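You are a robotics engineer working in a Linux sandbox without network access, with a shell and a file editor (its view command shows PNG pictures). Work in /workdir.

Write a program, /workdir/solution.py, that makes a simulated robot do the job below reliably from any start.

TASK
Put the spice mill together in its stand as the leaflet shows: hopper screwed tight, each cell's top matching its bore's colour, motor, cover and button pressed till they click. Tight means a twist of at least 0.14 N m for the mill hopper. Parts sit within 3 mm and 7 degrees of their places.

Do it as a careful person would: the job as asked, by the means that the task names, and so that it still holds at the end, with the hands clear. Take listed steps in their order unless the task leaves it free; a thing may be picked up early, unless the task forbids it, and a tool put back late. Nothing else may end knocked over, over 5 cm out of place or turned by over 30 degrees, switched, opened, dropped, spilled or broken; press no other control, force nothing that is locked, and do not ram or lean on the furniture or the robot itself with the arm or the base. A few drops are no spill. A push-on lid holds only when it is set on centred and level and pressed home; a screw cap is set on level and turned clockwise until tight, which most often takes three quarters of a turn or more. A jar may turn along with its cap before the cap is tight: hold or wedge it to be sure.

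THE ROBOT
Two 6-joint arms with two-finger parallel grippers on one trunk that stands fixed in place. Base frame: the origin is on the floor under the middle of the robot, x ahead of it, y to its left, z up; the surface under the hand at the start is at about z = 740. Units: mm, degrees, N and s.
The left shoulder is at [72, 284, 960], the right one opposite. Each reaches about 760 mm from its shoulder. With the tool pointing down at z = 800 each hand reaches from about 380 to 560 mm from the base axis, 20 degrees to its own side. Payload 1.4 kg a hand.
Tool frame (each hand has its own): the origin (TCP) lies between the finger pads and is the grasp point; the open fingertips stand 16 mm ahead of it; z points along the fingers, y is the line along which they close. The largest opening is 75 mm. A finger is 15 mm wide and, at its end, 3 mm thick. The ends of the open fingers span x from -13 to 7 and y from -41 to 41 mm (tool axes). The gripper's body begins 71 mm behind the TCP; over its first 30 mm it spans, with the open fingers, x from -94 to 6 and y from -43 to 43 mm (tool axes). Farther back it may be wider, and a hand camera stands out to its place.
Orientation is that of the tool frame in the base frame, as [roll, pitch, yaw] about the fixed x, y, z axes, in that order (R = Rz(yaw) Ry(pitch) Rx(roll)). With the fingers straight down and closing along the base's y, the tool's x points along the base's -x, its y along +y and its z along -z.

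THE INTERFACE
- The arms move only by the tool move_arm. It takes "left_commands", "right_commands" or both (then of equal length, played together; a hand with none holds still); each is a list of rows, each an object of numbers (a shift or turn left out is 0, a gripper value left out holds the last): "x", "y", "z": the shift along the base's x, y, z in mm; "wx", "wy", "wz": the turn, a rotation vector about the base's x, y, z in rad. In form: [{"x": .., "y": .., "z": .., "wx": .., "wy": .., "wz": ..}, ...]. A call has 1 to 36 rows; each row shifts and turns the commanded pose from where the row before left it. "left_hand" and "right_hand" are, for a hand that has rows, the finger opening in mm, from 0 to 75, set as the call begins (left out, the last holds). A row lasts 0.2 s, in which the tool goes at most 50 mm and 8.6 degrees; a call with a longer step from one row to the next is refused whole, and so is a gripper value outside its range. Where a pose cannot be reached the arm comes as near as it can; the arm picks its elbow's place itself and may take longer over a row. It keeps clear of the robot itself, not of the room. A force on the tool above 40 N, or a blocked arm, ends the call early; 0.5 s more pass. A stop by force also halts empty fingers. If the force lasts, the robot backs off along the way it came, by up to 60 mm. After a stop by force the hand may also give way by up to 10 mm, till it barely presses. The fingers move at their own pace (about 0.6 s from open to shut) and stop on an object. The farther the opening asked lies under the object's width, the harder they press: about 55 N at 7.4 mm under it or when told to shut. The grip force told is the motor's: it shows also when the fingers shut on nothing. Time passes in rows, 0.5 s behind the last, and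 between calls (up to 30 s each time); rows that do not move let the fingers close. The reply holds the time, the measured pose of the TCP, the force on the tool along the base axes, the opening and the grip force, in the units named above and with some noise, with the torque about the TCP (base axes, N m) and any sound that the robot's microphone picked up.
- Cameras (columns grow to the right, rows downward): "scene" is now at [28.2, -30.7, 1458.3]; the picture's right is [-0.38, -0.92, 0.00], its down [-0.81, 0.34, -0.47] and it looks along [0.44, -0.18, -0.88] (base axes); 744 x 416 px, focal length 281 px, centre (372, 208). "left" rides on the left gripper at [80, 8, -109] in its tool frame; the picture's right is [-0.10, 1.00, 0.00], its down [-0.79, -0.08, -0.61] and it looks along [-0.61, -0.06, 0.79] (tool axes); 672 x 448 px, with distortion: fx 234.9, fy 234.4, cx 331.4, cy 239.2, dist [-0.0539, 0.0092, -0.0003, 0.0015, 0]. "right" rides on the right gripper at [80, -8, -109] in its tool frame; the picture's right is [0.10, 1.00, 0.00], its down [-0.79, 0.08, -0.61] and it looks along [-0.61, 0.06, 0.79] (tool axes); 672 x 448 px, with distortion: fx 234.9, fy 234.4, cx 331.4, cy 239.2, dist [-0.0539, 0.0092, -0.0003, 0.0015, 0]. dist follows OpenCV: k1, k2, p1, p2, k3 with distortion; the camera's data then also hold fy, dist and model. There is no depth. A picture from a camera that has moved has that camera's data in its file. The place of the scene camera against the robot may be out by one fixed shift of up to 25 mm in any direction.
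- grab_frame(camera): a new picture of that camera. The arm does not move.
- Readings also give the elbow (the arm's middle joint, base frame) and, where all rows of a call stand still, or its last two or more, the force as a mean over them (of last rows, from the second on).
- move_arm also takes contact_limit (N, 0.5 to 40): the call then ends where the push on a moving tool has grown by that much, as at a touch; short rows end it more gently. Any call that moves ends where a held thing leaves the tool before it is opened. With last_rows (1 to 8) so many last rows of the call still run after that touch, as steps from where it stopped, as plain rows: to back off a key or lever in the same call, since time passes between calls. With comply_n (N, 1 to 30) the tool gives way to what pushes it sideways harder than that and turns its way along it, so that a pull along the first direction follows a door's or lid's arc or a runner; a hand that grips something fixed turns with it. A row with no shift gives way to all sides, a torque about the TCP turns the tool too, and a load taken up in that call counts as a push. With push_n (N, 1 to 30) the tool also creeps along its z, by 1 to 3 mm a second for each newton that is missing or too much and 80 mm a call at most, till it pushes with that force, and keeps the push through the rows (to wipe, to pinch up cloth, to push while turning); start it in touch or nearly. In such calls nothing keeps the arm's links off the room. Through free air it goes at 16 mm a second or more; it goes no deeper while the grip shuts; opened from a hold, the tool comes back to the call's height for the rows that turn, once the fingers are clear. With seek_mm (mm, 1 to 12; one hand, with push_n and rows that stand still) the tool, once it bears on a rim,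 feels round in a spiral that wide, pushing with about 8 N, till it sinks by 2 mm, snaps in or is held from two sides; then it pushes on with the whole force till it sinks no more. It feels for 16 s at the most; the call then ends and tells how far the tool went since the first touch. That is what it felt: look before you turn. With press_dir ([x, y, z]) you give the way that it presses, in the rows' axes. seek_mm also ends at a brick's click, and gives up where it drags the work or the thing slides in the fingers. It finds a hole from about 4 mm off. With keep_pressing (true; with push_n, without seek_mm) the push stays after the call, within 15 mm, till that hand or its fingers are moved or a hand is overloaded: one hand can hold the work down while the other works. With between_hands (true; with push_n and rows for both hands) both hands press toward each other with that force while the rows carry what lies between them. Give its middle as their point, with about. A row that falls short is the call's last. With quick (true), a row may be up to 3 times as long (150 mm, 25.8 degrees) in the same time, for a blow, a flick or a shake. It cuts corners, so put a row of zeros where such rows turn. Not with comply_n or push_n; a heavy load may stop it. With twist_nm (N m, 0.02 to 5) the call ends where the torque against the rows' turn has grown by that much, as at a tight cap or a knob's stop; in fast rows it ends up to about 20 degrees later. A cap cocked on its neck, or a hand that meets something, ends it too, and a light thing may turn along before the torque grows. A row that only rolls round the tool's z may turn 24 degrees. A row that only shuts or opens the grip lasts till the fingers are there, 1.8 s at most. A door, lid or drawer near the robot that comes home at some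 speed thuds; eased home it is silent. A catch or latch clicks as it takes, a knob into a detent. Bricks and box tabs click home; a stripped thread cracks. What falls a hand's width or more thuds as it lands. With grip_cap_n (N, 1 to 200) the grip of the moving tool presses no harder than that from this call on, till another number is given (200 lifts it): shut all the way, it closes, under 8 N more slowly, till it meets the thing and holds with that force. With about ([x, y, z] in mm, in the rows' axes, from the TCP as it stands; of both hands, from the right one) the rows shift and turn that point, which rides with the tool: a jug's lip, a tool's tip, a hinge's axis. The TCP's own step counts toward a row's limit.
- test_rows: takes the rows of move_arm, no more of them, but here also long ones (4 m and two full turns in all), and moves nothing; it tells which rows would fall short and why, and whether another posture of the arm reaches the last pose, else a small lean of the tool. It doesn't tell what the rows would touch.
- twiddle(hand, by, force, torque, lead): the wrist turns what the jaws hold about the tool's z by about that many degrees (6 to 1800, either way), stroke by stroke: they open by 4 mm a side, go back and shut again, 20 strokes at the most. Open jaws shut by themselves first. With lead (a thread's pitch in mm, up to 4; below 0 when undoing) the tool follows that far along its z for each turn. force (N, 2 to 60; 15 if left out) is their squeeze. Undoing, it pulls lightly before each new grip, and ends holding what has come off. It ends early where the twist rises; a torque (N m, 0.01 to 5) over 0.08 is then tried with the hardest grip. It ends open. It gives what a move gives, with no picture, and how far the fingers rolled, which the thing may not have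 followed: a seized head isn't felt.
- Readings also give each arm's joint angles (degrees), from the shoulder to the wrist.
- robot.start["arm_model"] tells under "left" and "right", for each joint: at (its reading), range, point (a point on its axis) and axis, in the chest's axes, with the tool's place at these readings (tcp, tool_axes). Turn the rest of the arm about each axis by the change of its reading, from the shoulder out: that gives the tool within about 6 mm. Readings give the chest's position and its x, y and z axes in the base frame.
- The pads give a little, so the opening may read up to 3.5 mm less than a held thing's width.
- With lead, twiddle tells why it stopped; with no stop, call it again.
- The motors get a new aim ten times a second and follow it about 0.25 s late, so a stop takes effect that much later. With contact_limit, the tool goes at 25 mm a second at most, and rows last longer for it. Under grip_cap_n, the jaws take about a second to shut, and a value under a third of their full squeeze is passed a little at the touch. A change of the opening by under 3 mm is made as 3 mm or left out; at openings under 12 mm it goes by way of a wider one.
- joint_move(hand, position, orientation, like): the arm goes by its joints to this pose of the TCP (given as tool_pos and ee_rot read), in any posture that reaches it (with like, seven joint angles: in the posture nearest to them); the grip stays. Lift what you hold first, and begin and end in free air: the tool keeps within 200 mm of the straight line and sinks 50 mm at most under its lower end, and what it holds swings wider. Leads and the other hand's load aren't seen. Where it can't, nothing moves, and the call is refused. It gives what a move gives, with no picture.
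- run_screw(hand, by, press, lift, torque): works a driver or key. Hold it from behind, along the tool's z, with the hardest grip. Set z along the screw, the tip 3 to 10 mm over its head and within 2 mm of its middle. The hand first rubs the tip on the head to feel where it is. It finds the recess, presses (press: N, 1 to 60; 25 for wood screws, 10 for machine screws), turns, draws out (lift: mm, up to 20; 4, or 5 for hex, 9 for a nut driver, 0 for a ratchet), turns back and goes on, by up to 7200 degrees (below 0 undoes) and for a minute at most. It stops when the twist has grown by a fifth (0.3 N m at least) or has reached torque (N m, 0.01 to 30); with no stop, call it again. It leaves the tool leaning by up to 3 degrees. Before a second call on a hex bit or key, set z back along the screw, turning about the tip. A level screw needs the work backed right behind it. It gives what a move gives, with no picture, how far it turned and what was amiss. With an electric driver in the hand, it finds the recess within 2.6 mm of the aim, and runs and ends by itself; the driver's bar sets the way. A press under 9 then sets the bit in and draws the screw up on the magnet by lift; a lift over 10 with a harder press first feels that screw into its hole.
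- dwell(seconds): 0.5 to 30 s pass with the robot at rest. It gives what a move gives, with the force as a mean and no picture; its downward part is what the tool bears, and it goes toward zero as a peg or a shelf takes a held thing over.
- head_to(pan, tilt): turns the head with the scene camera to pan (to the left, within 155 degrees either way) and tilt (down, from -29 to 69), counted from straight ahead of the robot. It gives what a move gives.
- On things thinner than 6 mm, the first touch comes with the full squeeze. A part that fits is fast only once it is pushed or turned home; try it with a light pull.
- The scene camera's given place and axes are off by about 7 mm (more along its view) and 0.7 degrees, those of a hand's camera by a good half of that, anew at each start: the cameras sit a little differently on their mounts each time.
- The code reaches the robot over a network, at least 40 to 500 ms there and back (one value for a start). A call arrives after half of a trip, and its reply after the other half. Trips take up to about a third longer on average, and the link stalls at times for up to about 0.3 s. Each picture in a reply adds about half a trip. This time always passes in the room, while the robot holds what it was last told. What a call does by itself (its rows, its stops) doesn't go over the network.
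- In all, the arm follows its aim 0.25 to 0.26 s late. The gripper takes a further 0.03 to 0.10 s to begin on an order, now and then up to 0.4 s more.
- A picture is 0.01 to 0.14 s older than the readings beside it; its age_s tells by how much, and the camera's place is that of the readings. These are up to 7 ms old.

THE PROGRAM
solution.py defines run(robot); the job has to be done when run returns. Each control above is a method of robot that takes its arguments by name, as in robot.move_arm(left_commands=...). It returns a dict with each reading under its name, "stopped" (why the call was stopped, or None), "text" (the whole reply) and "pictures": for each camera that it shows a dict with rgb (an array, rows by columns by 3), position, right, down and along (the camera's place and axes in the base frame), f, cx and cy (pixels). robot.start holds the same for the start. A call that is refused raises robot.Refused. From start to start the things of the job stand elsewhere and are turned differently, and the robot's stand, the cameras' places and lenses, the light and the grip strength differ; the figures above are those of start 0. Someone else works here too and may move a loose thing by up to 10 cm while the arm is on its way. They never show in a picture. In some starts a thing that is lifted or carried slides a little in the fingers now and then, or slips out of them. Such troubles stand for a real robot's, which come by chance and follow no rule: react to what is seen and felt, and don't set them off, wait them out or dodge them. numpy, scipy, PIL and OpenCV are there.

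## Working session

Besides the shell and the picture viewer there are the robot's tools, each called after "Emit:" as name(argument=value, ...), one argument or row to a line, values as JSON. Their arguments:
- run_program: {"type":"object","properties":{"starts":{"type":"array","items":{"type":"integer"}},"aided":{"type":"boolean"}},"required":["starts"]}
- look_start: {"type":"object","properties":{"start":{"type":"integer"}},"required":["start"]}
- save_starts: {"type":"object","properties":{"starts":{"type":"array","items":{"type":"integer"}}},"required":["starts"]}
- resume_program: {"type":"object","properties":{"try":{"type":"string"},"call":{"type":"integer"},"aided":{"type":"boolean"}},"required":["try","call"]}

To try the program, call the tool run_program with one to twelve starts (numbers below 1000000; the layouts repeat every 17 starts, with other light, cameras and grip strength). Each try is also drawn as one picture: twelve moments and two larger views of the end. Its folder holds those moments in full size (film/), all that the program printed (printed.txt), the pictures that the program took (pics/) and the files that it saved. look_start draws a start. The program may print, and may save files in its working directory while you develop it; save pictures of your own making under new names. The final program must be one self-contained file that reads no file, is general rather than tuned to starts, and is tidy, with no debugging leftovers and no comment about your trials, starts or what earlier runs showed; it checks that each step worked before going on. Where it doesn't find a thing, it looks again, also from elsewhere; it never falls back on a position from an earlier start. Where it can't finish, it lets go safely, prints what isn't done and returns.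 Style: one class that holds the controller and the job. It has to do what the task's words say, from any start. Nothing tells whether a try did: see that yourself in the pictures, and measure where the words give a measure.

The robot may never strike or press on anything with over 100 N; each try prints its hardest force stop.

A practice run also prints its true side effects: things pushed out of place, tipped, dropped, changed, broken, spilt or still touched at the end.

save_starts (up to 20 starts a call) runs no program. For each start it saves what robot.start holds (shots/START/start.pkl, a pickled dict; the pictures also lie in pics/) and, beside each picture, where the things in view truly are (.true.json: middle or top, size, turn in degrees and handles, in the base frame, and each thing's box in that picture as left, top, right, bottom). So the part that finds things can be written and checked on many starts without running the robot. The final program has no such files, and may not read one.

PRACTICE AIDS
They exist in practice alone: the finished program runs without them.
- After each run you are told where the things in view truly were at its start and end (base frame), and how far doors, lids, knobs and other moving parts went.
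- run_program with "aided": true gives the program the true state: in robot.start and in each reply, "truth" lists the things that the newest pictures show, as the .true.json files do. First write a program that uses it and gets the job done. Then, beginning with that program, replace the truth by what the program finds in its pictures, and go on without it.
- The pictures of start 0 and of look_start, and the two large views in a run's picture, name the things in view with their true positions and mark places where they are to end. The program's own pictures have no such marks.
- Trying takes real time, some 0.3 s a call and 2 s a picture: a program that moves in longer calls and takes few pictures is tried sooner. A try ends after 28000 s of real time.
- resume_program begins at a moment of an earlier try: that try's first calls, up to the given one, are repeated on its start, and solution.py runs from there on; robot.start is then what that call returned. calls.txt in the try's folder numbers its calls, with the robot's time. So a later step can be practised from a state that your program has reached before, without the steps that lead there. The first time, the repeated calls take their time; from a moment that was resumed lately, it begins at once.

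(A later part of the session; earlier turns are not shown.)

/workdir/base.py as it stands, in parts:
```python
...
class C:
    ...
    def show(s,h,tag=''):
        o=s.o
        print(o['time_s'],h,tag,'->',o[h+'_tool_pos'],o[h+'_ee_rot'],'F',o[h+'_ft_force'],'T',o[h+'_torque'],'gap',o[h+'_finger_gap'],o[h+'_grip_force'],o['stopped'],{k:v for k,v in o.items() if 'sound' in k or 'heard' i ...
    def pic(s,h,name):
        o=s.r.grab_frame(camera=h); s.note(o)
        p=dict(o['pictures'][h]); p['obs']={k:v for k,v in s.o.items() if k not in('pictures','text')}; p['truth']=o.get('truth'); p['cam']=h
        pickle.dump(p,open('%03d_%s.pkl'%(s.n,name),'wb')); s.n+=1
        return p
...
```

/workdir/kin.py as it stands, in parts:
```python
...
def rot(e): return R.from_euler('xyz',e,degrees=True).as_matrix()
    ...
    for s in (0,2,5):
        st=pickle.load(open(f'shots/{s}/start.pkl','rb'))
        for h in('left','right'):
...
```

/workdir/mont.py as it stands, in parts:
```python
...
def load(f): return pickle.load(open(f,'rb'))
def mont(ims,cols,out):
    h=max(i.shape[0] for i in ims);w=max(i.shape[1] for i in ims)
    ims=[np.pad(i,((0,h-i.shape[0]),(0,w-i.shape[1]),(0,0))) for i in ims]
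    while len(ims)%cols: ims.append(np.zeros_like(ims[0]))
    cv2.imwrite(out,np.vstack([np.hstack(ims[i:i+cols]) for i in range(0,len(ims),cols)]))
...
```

View /workdir/tmp/a.png

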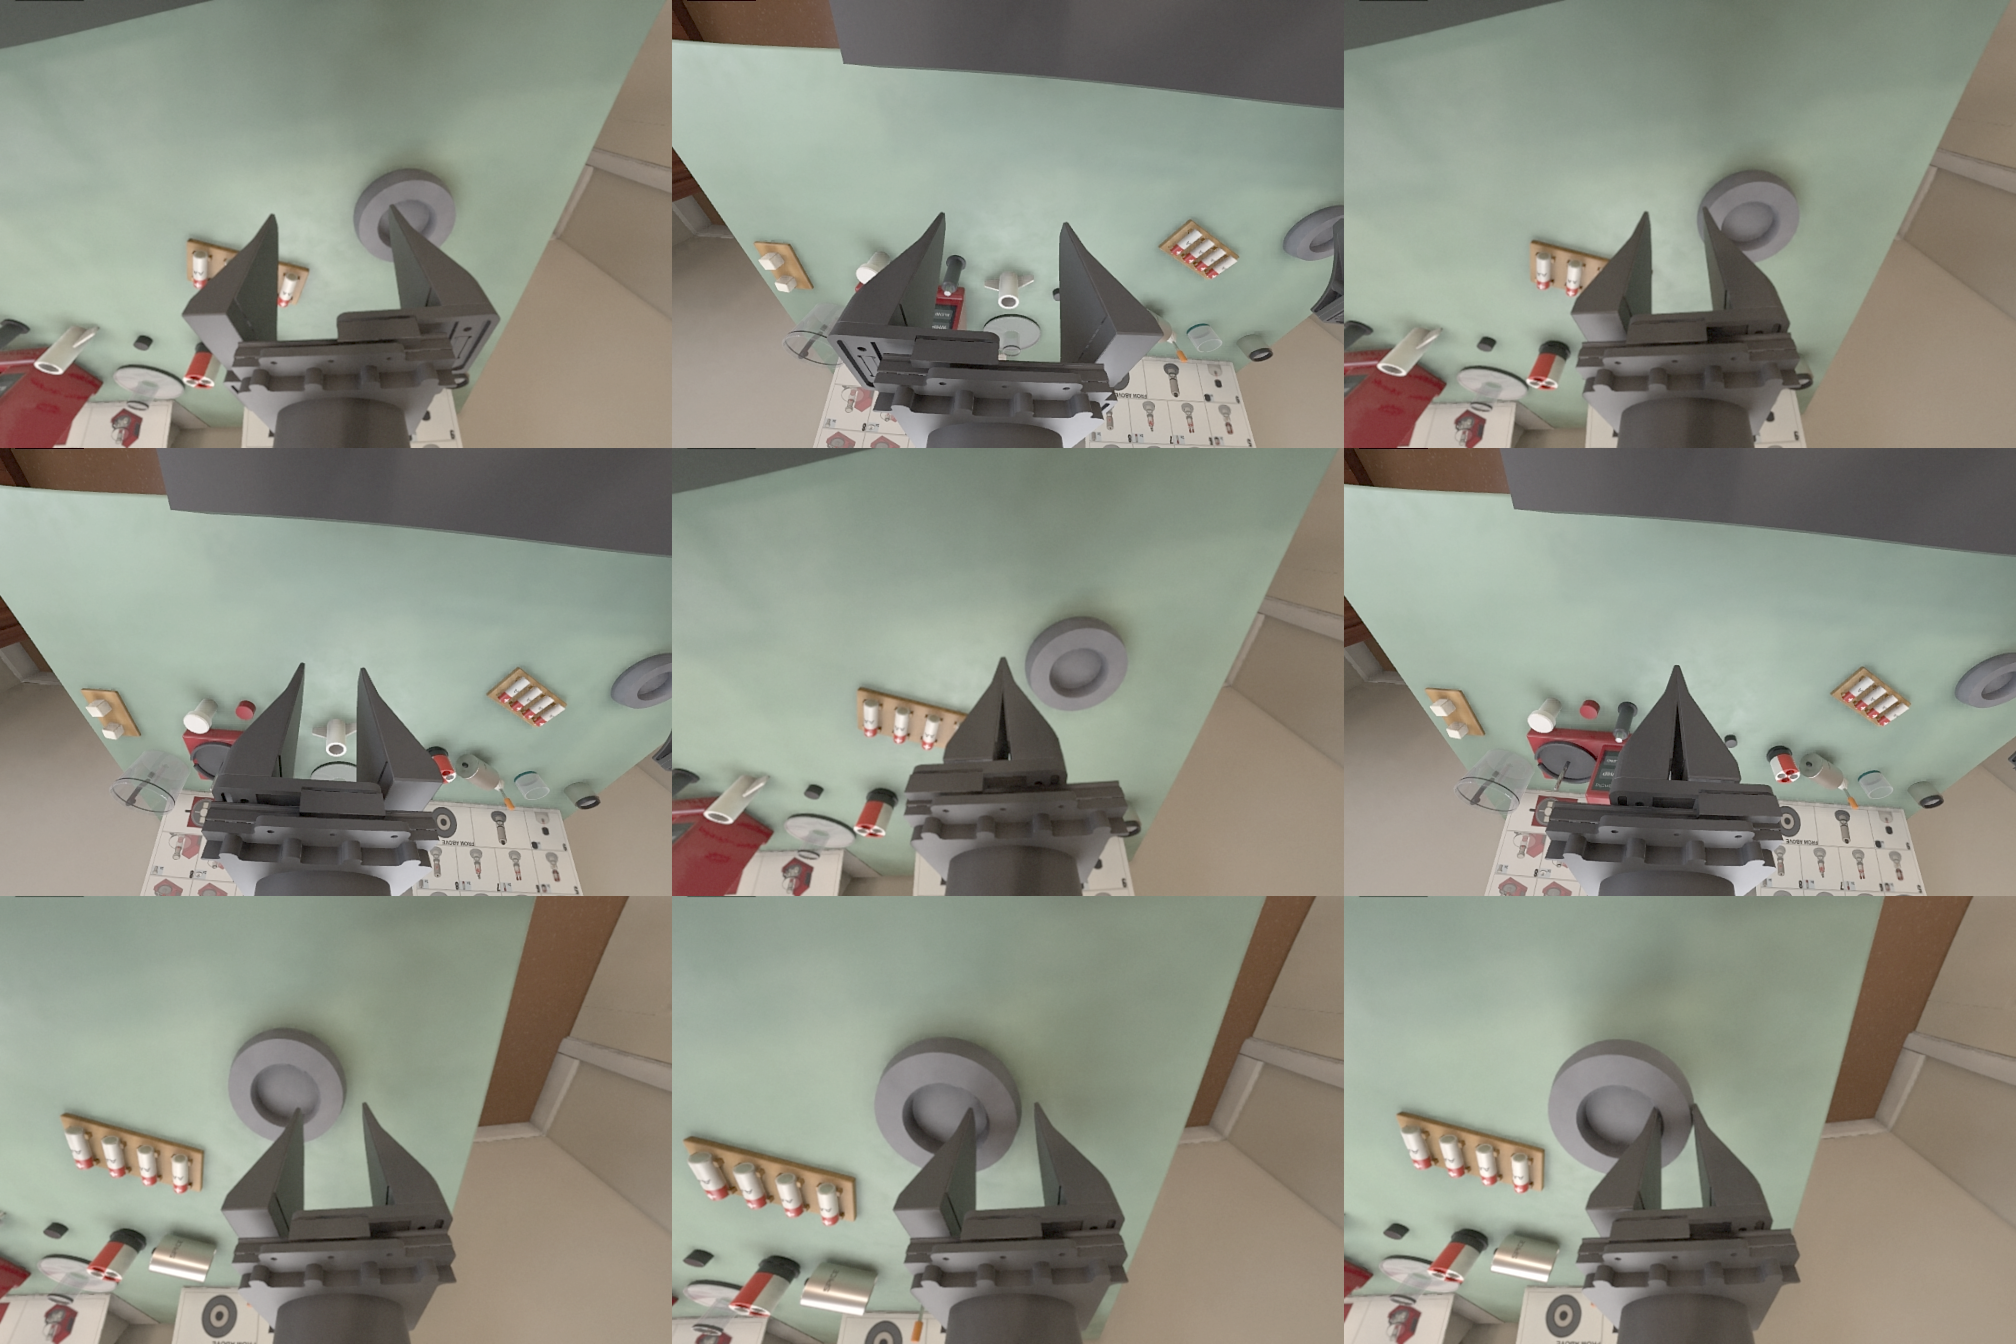

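View /workdir/tmp/b.png

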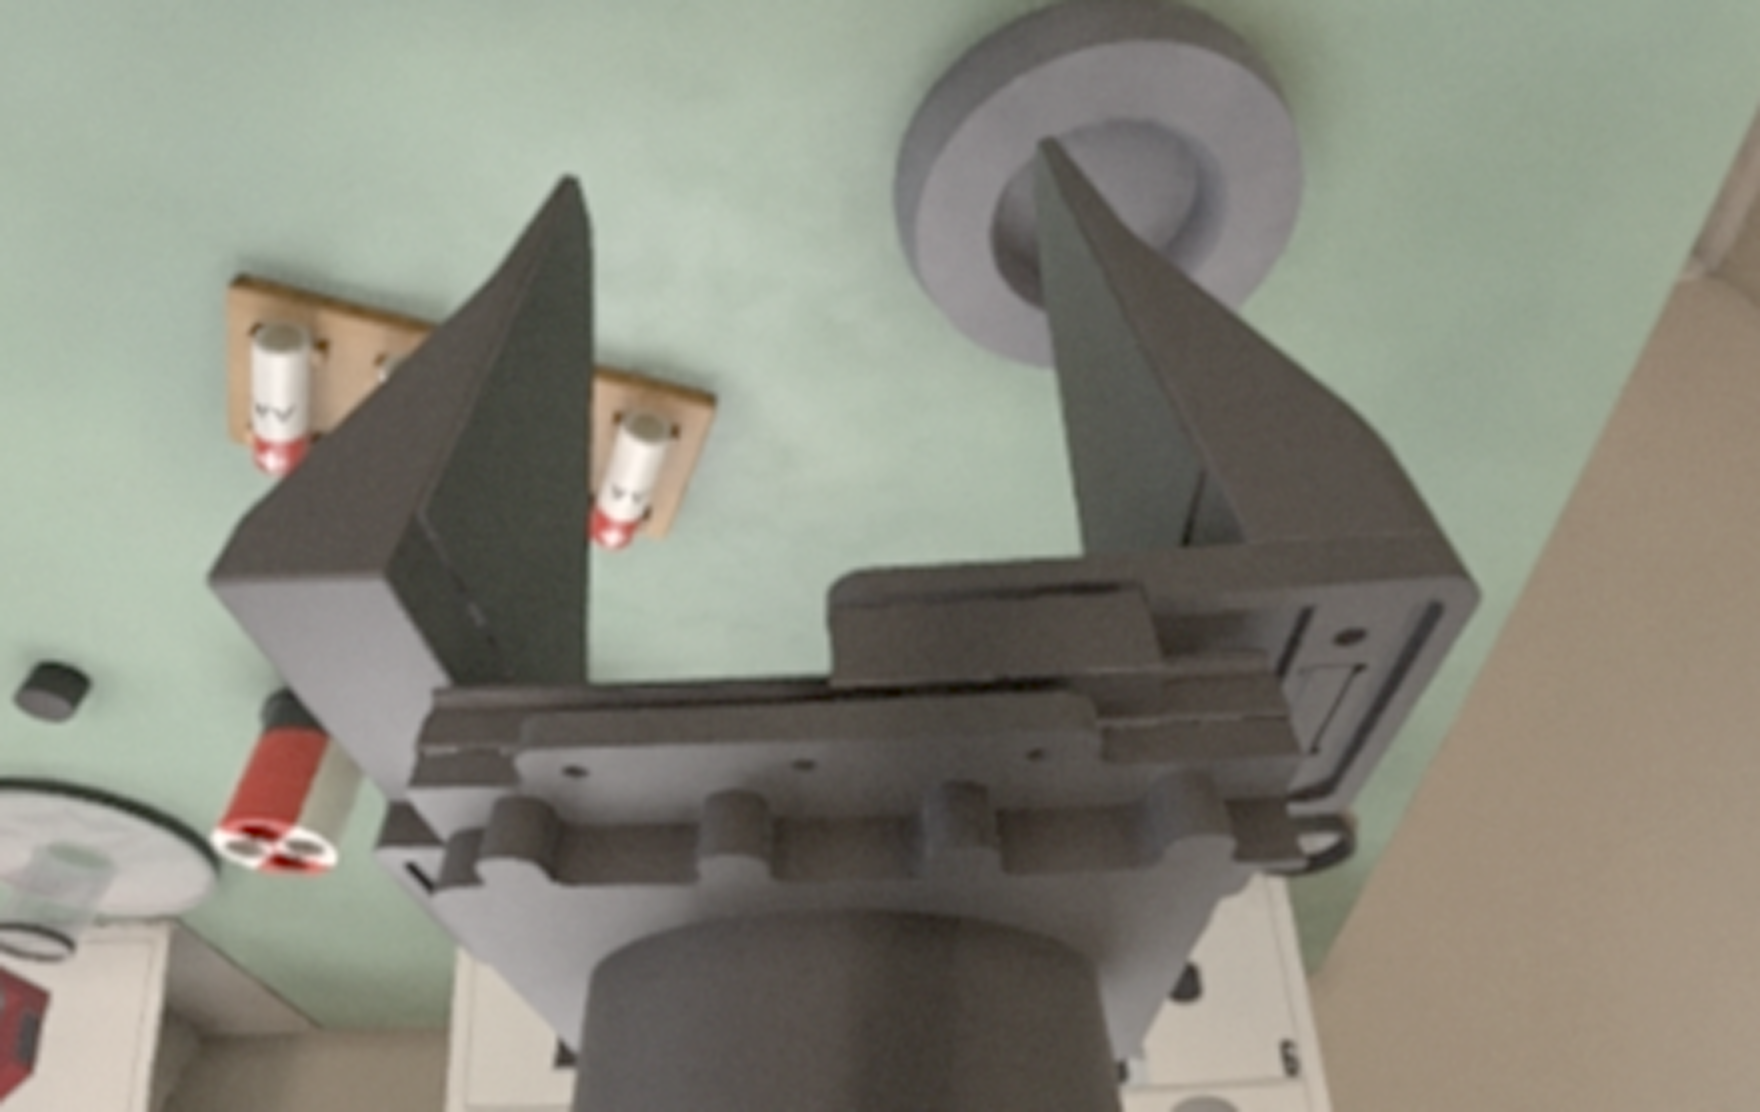

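```bash
cd /workdir; cat > cal.py <<'E'
# offline shape calibration helpers
import numpy as np,cv2,pickle,glob
from scipy.spatial.transform import Rotation as R
from kin import *
from mont import mont,load
np.set_printoptions(precision=2,suppress=True,linewidth=200)
FX,FY,CX,CY=234.9,234.4,331.4,239.2
DIST=np.array([-0.0539,0.0092,-0.0003,0.0015,0])
def pix(X,s=1):
    x=X[...,0]/X[...,2];y=X[...,1]/X[...,2]
    k1,k2,p1,p2,k3=DIST; r=x*x+y*y; g=1+k1*r+k2*r*r
    return np.stack([CX+s*FX*(x*g+2*p1*x*y+p2*(r+2*x*x)),CY+s*FY*(y*g+p1*(r+2*y*y)+2*p2*x*y)],-1)
def ray(uv):
    K=np.array([[FX,0,CX],[0,FY,CY],[0,0,1]])
    n=cv2.undistortPoints(np.array(uv,float).reshape(-1,1,2),K,DIST)[:,0]
    return np.c_[n,np.ones(len(n))]
def prep(rgb): return cv2.GaussianBlur(rgb.astype(np.float32),(0,0),0.7)
def edges(img,uv,n,L,sig):
    s=np.arange(-L-1,L+1.01,.5)
    P=(uv[:,None]+n[:,None]*s[None,:,None]).astype(np.float32)
    v=cv2.remap(img,P[...,0],P[...,1],cv2.INTER_CUBIC,borderMode=cv2.BORDER_REPLICATE)
    g=np.linalg.norm(v[:,2:]-v[:,:-2],axis=2); s=s[1:-1]
    pk=(g[:,1:-1]>=g[:,:-2])&(g[:,1:-1]>g[:,2:])
    sc=pk*np.minimum(g[:,1:-1],25)*np.exp(-.5*(s[1:-1]/sig)**2)
    k=sc.argmax(1)+1; i=np.arange(len(uv))
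    a,b,c=g[i,k-1],g[i,k],g[i,k+1]
    d=s[k]+.25*(a-c)/np.minimum(a-2*b+c,-1e-6)
    return d,b*(sc.max(1)>0)
def rv(w): return R.from_rotvec(np.radians(w)).as_matrix()
MOUNT={'left':(np.array([80.2,7.9,-109.1]),rot([-37.75,0,95.6])),'right':(np.array([80.2,-7.8,-108.5]),rot([-37.75,0,84.4]))}
E
python3 - <<'E'
from cal import *
t,M=MOUNT['left']
def bp(uv,y):
    d=ray(np.array(uv)/4+[130-.375,170-.375])@M.T
    return t+d*((y-t[1])/d[:,1])[:,None]
print(bp([(580,182),(592,235),(586,685),(420,510),(388,572)],-37.5))
print(bp([(1038,148),(1036,200),(1083,555),(1208,465),(1248,543)],37.5))
fs=sorted(glob.glob('runs/006_start6/*.pkl'))
def g(im): return np.clip(255*(im/255.)**.6,0,255).astype(np.uint8)
mont([cv2.resize(g(load(fs[i])['rgb'][190:400,180:500,::-1]),None,fx=3,fy=3,interpolation=cv2.INTER_CUBIC) for i in (5,7,6,10)],2,'tmp/a.png')
E
```

```text
[[  2.17 -37.5   22.98]
 [ -7.51 -37.5   21.42]
 [-47.44 -37.5  -37.71]
 [  9.99 -37.5  -50.67]
 [ 11.16 -37.5  -58.71]]
[[  1.25  37.5   22.99]
 [ -8.29  37.5   22.24]
 [-41.75  37.5  -24.05]
 [ 12.4   37.5  -53.22]
 [ 13.58  37.5  -62.59]]
```

View /workdir/tmp/a.png

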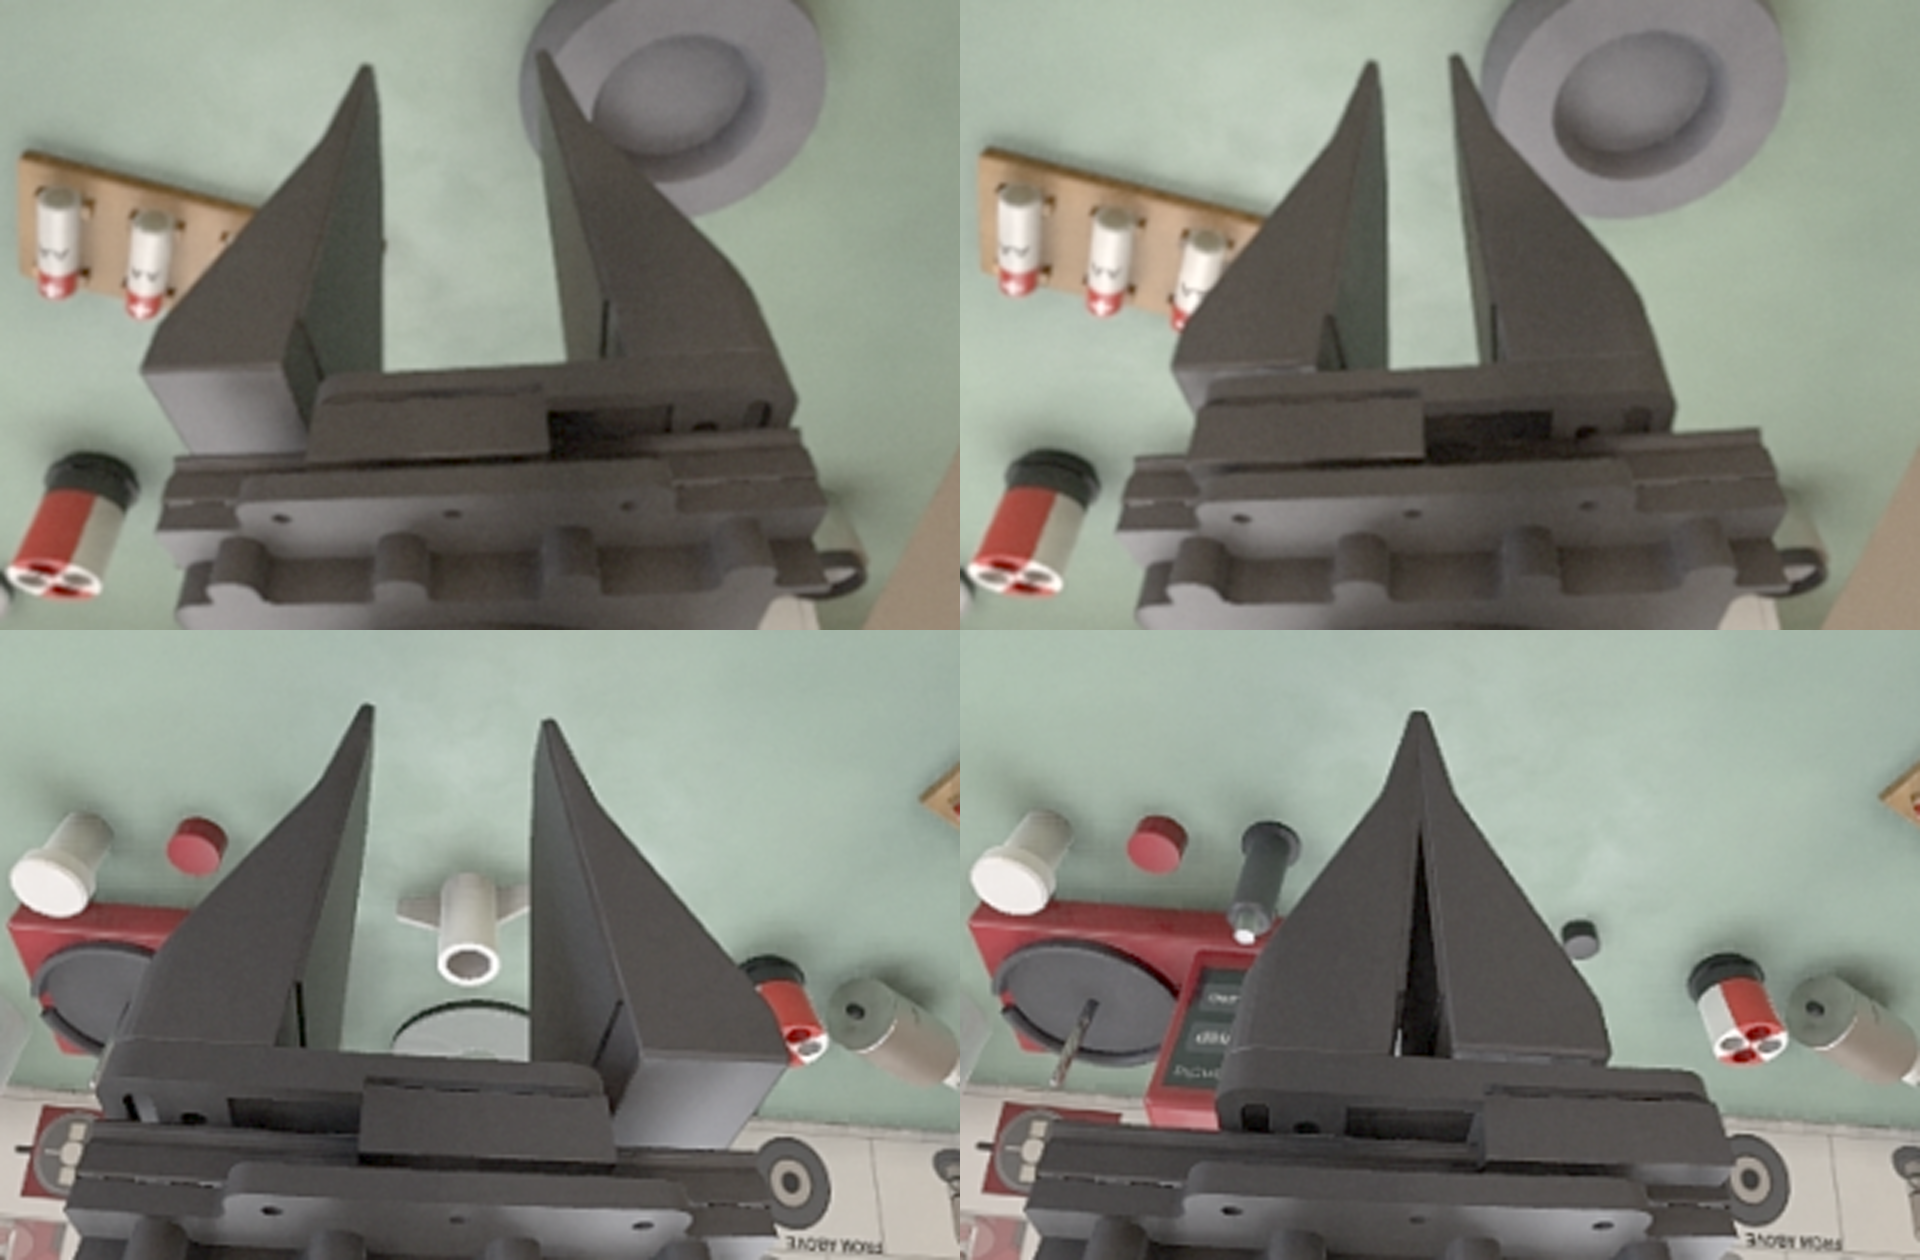

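```bash
cd /workdir; cat > calf.py <<'E'
from cal import *
from scipy.optimize import least_squares
from scipy.sparse import lil_matrix
ims=[]
for s in range(17):
    st=load(f'shots/{s}/start.pkl')
    for h in('left','right'): ims.append((prep(st['pictures'][h]['rgb']),h,(s,h),st[h+'_finger_gap'],st['pictures'][h]['rgb']))
for f in sorted(glob.glob('runs/006_start6/*gap*.pkl')):
    p=load(f); h=p['cam']
    if p['obs'][h+'_finger_gap']>10: ims.append((prep(p['rgb']),h,(6,h),p['obs'][h+'_finger_gap'],p['rgb']))
keys=sorted({i[2] for i in ims})
t,M=MOUNT['left']
def bp(uv,x):
    d=ray(np.array(uv)/4+[130-.375,170-.375])@M.T
    return t+d*((x-t[0])/d[:,0])[:,None]
O=bp([(1055,142),(1135,237),(1350,405),(1390,450)],np.array([1,3,7,8.]))-[0,37.5,0]
V=np.vstack([[[-45,0,-30],[-8,0,22],[1.5,0,23]],O]); print(V)
SEG=[(0,1,.15,.97,14),(1,2,.25,.8,3),(2,3,.5,.5,1),(3,4,.12,.9,8),(4,5,.07,.93,14)]
def samples(V,gap):
    P=[];T=[]
    for sg in(-1,1):
        W=(V+[0,gap/2,0])*[1,sg,1]
        for a,b,f0,f1,n in SEG:
            f=np.linspace(f0,f1,n)[:,None]; P.append(W[a]+f*(W[b]-W[a])); T.append(np.tile((W[b]-W[a])/np.linalg.norm(W[b]-W[a]),(n,1)))
    return np.vstack(P),np.vstack(T)
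def pr(X,h,c):
    t,M=MOUNT[h]; return pix((X-t-c[:3])@(rv(c[3:])@M))
def geo(V,gap,h,c):
    P,T=samples(V,gap); u=pr(P,h,c); d=pr(P+.1*T,h,c)-u; d/=np.linalg.norm(d,axis=1)[:,None]
    return u,np.c_[-d[:,1],d[:,0]]
cam={}
def coarse(V,img,h,gap):
    gx=cv2.Sobel(cv2.GaussianBlur(img,(0,0),1.),cv2.CV_32F,1,0)/8; gy=cv2.Sobel(cv2.GaussianBlur(img,(0,0),1.),cv2.CV_32F,0,1)/8
    P,T=samples(V,gap); u,n=geo(V,gap,h,np.zeros(6)); t,M=MOUNT[h]
    G=np.stack(np.meshgrid(np.arange(-12,12.1,.7),np.arange(-12,12.1,.7),np.arange(-20,20.1,1.5)),-1).reshape(-1,3)
    U=np.rint(pix(((P-t)@M)[None]-G[:,None])).astype(int); U[...,1]=U[...,1].clip(0,447)
    g=np.linalg.norm(gx[U[...,1],U[...,0]]*n[None,:,0,None]+gy[U[...,1],U[...,0]]*n[None,:,1,None],axis=2)
    sc=(g/(g+8)).mean(1); return np.r_[M@G[sc.argmax()],0,0,0]
def allcoarse():
  for img,h,k,gap,_ in ims[:34]: cam[k]=coarse(V,img,h,gap)
allcoarse()
for it,(L,sig) in enumerate([(5,3),(4,2),(3,1.5),(3,1.5),(2,1),(2,1)]):
    if it==3: allcoarse()
    obs=[]
    for img,h,k,gap,_ in ims:
        u,n=geo(V,gap,h,cam[k]); d,g=edges(img,u,n,L,sig); obs.append((u+n*d[:,None],n,np.minimum(g/20,1)))
    V0=V.copy()
    def res(x):
        Vv=x[:V.size].reshape(-1,3); C=x[V.size:].reshape(-1,6)
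        r=[(((pr(samples(Vv,gap)[0],h,C[keys.index(k)])-q)*n).sum(1)*w/.3) for (img,h,k,gap,_),(q,n,w) in zip(ims,obs)]
        r=np.concatenate(r); r=np.sign(r)*np.sqrt(2*np.log1p(r*r/2))
        return np.r_[r,(C/[3,3,3,.3,.3,.3]).ravel(),(Vv-V0).ravel()/3,(Vv[2,1])/.02]
    x=np.r_[V.ravel(),np.concatenate([cam[k] for k in keys])]
    o=least_squares(res,x,max_nfev=5); x=o.x; V=x[:V.size].reshape(-1,3)
    for i,k in enumerate(keys): cam[k]=x[V.size:].reshape(-1,6)[i]
    print(it,o.cost); print(V)
for k in keys: print(k,cam[k],cam[k][:3]@MOUNT[k[1]][1])
pickle.dump((V,cam),open('tmp/fing.pkl','wb'))
out=[]
for img,h,k,gap,rgb in ims:
    im=cv2.resize(rgb[190:330,170:500,::-1],None,fx=1.5,fy=1.5); u,n=geo(V,gap,h,cam[k])
    for a in u: cv2.circle(im,tuple((((a-[170,190]+.5)*1.5-.5)*16).astype(int).tolist()),12,(0,255,255),-1,cv2.LINE_AA,4)
    out.append(im)
mont(out,4,'tmp/a.png')
E
time python3 calf.py
```

```text
[[-45.     0.   -30.  ]
 [ -8.     0.    22.  ]
 [  1.5    0.    23.  ]
 [  1.     3.13  24.86]
 [  3.     7.53  -5.38]
 [  7.    18.95 -42.36]
 [  8.    19.39 -49.42]]
0 893.383137422528
[[-47.16   1.58 -31.5 ]
 [ -6.34  -0.1   16.44]
 [  6.25   0.02  17.  ]
 [  6.18   2.84  16.82]
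 [  6.34   7.49  -9.92]
 [  6.9   21.74 -45.36]
 [  8.    19.39 -49.42]]
1 770.5197538110476
[[-47.39   1.84 -31.83]
 [ -6.    -0.16  15.67]
 [  6.76   0.02  16.18]
 [  6.48   2.82  16.32]
 [  6.57   7.54 -10.53]
 [  6.82  22.19 -46.09]
 [  8.    19.39 -49.42]]
2 741.0994516528236
[[-47.25   1.84 -31.74]
 [ -5.99  -0.18  15.5 ]
 [  6.91   0.02  16.1 ]
 [  6.47   2.88  16.03]
 [  6.64   7.52 -10.67]
 [  6.86  22.23 -46.36]
 [  8.    19.39 -49.42]]
3 754.905315505881
[[-47.01   1.81 -31.48]
 [ -5.94  -0.19  15.55]
 [  7.18   0.02  16.15]
 [  6.46   2.97  15.63]
 [  6.63   7.52 -10.63]
 [  6.87  23.63 -49.6 ]
 [  8.    19.39 -49.42]]
4 755.1783258072771
[[-47.11   1.82 -31.67]
 [ -5.89  -0.2   15.45]
 [  6.85   0.01  16.02]
 [  6.51   2.74  16.75]
 [  6.6    7.55 -10.6 ]
 [  6.91  23.92 -50.5 ]
 [  8.    19.39 -49.42]]
5 760.1219724888855
[[-47.11   1.82 -31.72]
 [ -5.91  -0.2   15.44]
 [  6.76   0.02  16.09]
 [  6.46   2.86  16.26]
 [  6.61   7.52 -10.55]
 [  6.93  23.93 -50.6 ]
 [  8.    19.39 -49.42]]
(0, 'left') [ 3.82 -1.62 -3.68  0.01 -0.28 -0.01] [-1.99 -0.63 -5.14]
(0, 'right') [ 2.63  2.94 -3.04 -0.27  0.16 -0.17] [ 3.19  0.02 -3.83]
(1, 'left') [-1.64  2.7  -0.38 -0.59  0.19 -0.04] [2.84 1.32 0.53]
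(1, 'right') [-2.95 -1.05  0.96 -0.22 -0.7   0.34] [-1.34  1.65  2.49]
(2, 'left') [ 6.11  5.97 -6.47  0.03 -0.07 -0.21] [ 5.34 -1.31 -9.19]
(2, 'right') [-3.04  5.89  1.4   0.35  0.28 -0.3 ] [5.56 1.99 3.32]
(3, 'left') [ 5.52  1.29 -1.97  0.04 -0.1  -0.05] [ 0.74 -3.23 -4.99]
(3, 'right') [-7.79 -0.97  6.32  0.08  0.42 -0.03] [-1.73  2.19  9.69]
(4, 'left') [ 2.9   1.88 -0.1  -0.05  0.2   0.17] [ 1.59 -2.37 -1.96]
(4, 'right') [ 2.64 -0.28  1.19  0.18  0.12 -0.17] [-0.02 -2.83 -0.69]
(5, 'left') [-9.07 -2.1   6.8  -0.2  -0.09 -0.15] [-1.2   3.14 11.03]
(5, 'right') [-3.02 -3.28  5.21 -0.1   0.41  0.08] [-3.56 -1.07  5.76]
(6, 'left') [ 3.54 -0.31 -7.14  0.06 -0.   -0.46] [-0.65  1.61 -7.79]
(6, 'right') [ 4.88 -0.39 -0.59 -0.06  0.05  0.25] [ 0.09 -3.51 -3.46]
(7, 'left') [ 4.78  0.54 -2.4  -0.18 -0.14 -0.58] [ 0.07 -2.33 -4.84]
(7, 'right') [ 2.18 -0.   -5.9  -0.45  0.12  0.13] [ 0.21  1.9  -5.99]
(8, 'left') [-2.37  4.26  1.95 -0.03 -0.02 -0.16] [4.48 0.35 2.73]
(8, 'right') [-0.46  4.28  1.24 -0.2  -0.15  0.02] [ 4.22 -0.06  1.52]
(9, 'left') [-1.93 -4.01 -0.06  0.06 -0.   -0.5 ] [-3.81  1.87  1.37]
(9, 'right') [-1.23 -0.95 -1.08 -0.46 -0.1   0.22] [-1.06  1.55 -0.16]
(10, 'left') [-0.21  0.8  -0.51 -0.03 -0.01 -0.28] [ 0.81  0.42 -0.32]
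(10, 'right') [-2.13 -1.75  5.25  0.07  0.07  0.29] [-1.95 -1.67  5.34]
(11, 'left') [-0.46 -0.38  1.03 -0.25 -0.4   0.23] [-0.33 -0.24  1.12]
(11, 'right') [-5.6   2.34  2.14 -0.02  0.08 -0.01] [1.78 3.27 5.24]
(12, 'left') [-2.82 -0.38 -0.4  -0.33 -0.21 -0.04] [-0.1   2.49  1.42]
(12, 'right') [ 0.73 -1.49 -5.36 -0.39 -0.34  0.27] [-1.41  2.59 -4.77]
(13, 'left') [-2.7   0.5   9.94 -0.05  0.23 -0.03] [ 0.76 -4.    9.47]
(13, 'right') [ 0.78  2.45  0.33  0.15 -0.08 -0.32] [ 2.51 -0.63 -0.07]
(14, 'left') [ 1.31  1.05 -3.3  -0.37 -0.06 -0.25] [ 0.92  0.91 -3.47]
(14, 'right') [ 3.89  1.76 -4.43 -0.32  0.05  0.13] [ 2.13 -0.21 -5.77]
(15, 'left') [ 1.79  1.66 -4.12  0.02  0.08  0.08] [ 1.48  0.99 -4.45]
(15, 'right') [ 3.6  -1.84 -2.86  0.41  0.01 -0.11] [-1.48 -1.22 -4.57]
(16, 'left') [-1.22  0.39  5.21 -0.26 -0.04 -0.04] [ 0.51 -2.26  4.84]
(16, 'right') [-2.29  1.73  5.36 -0.03  0.32  0.01] [ 1.5  -1.34  5.73]
real	1m21.274s
user	1m24.161s
sys	0m2.900s
```

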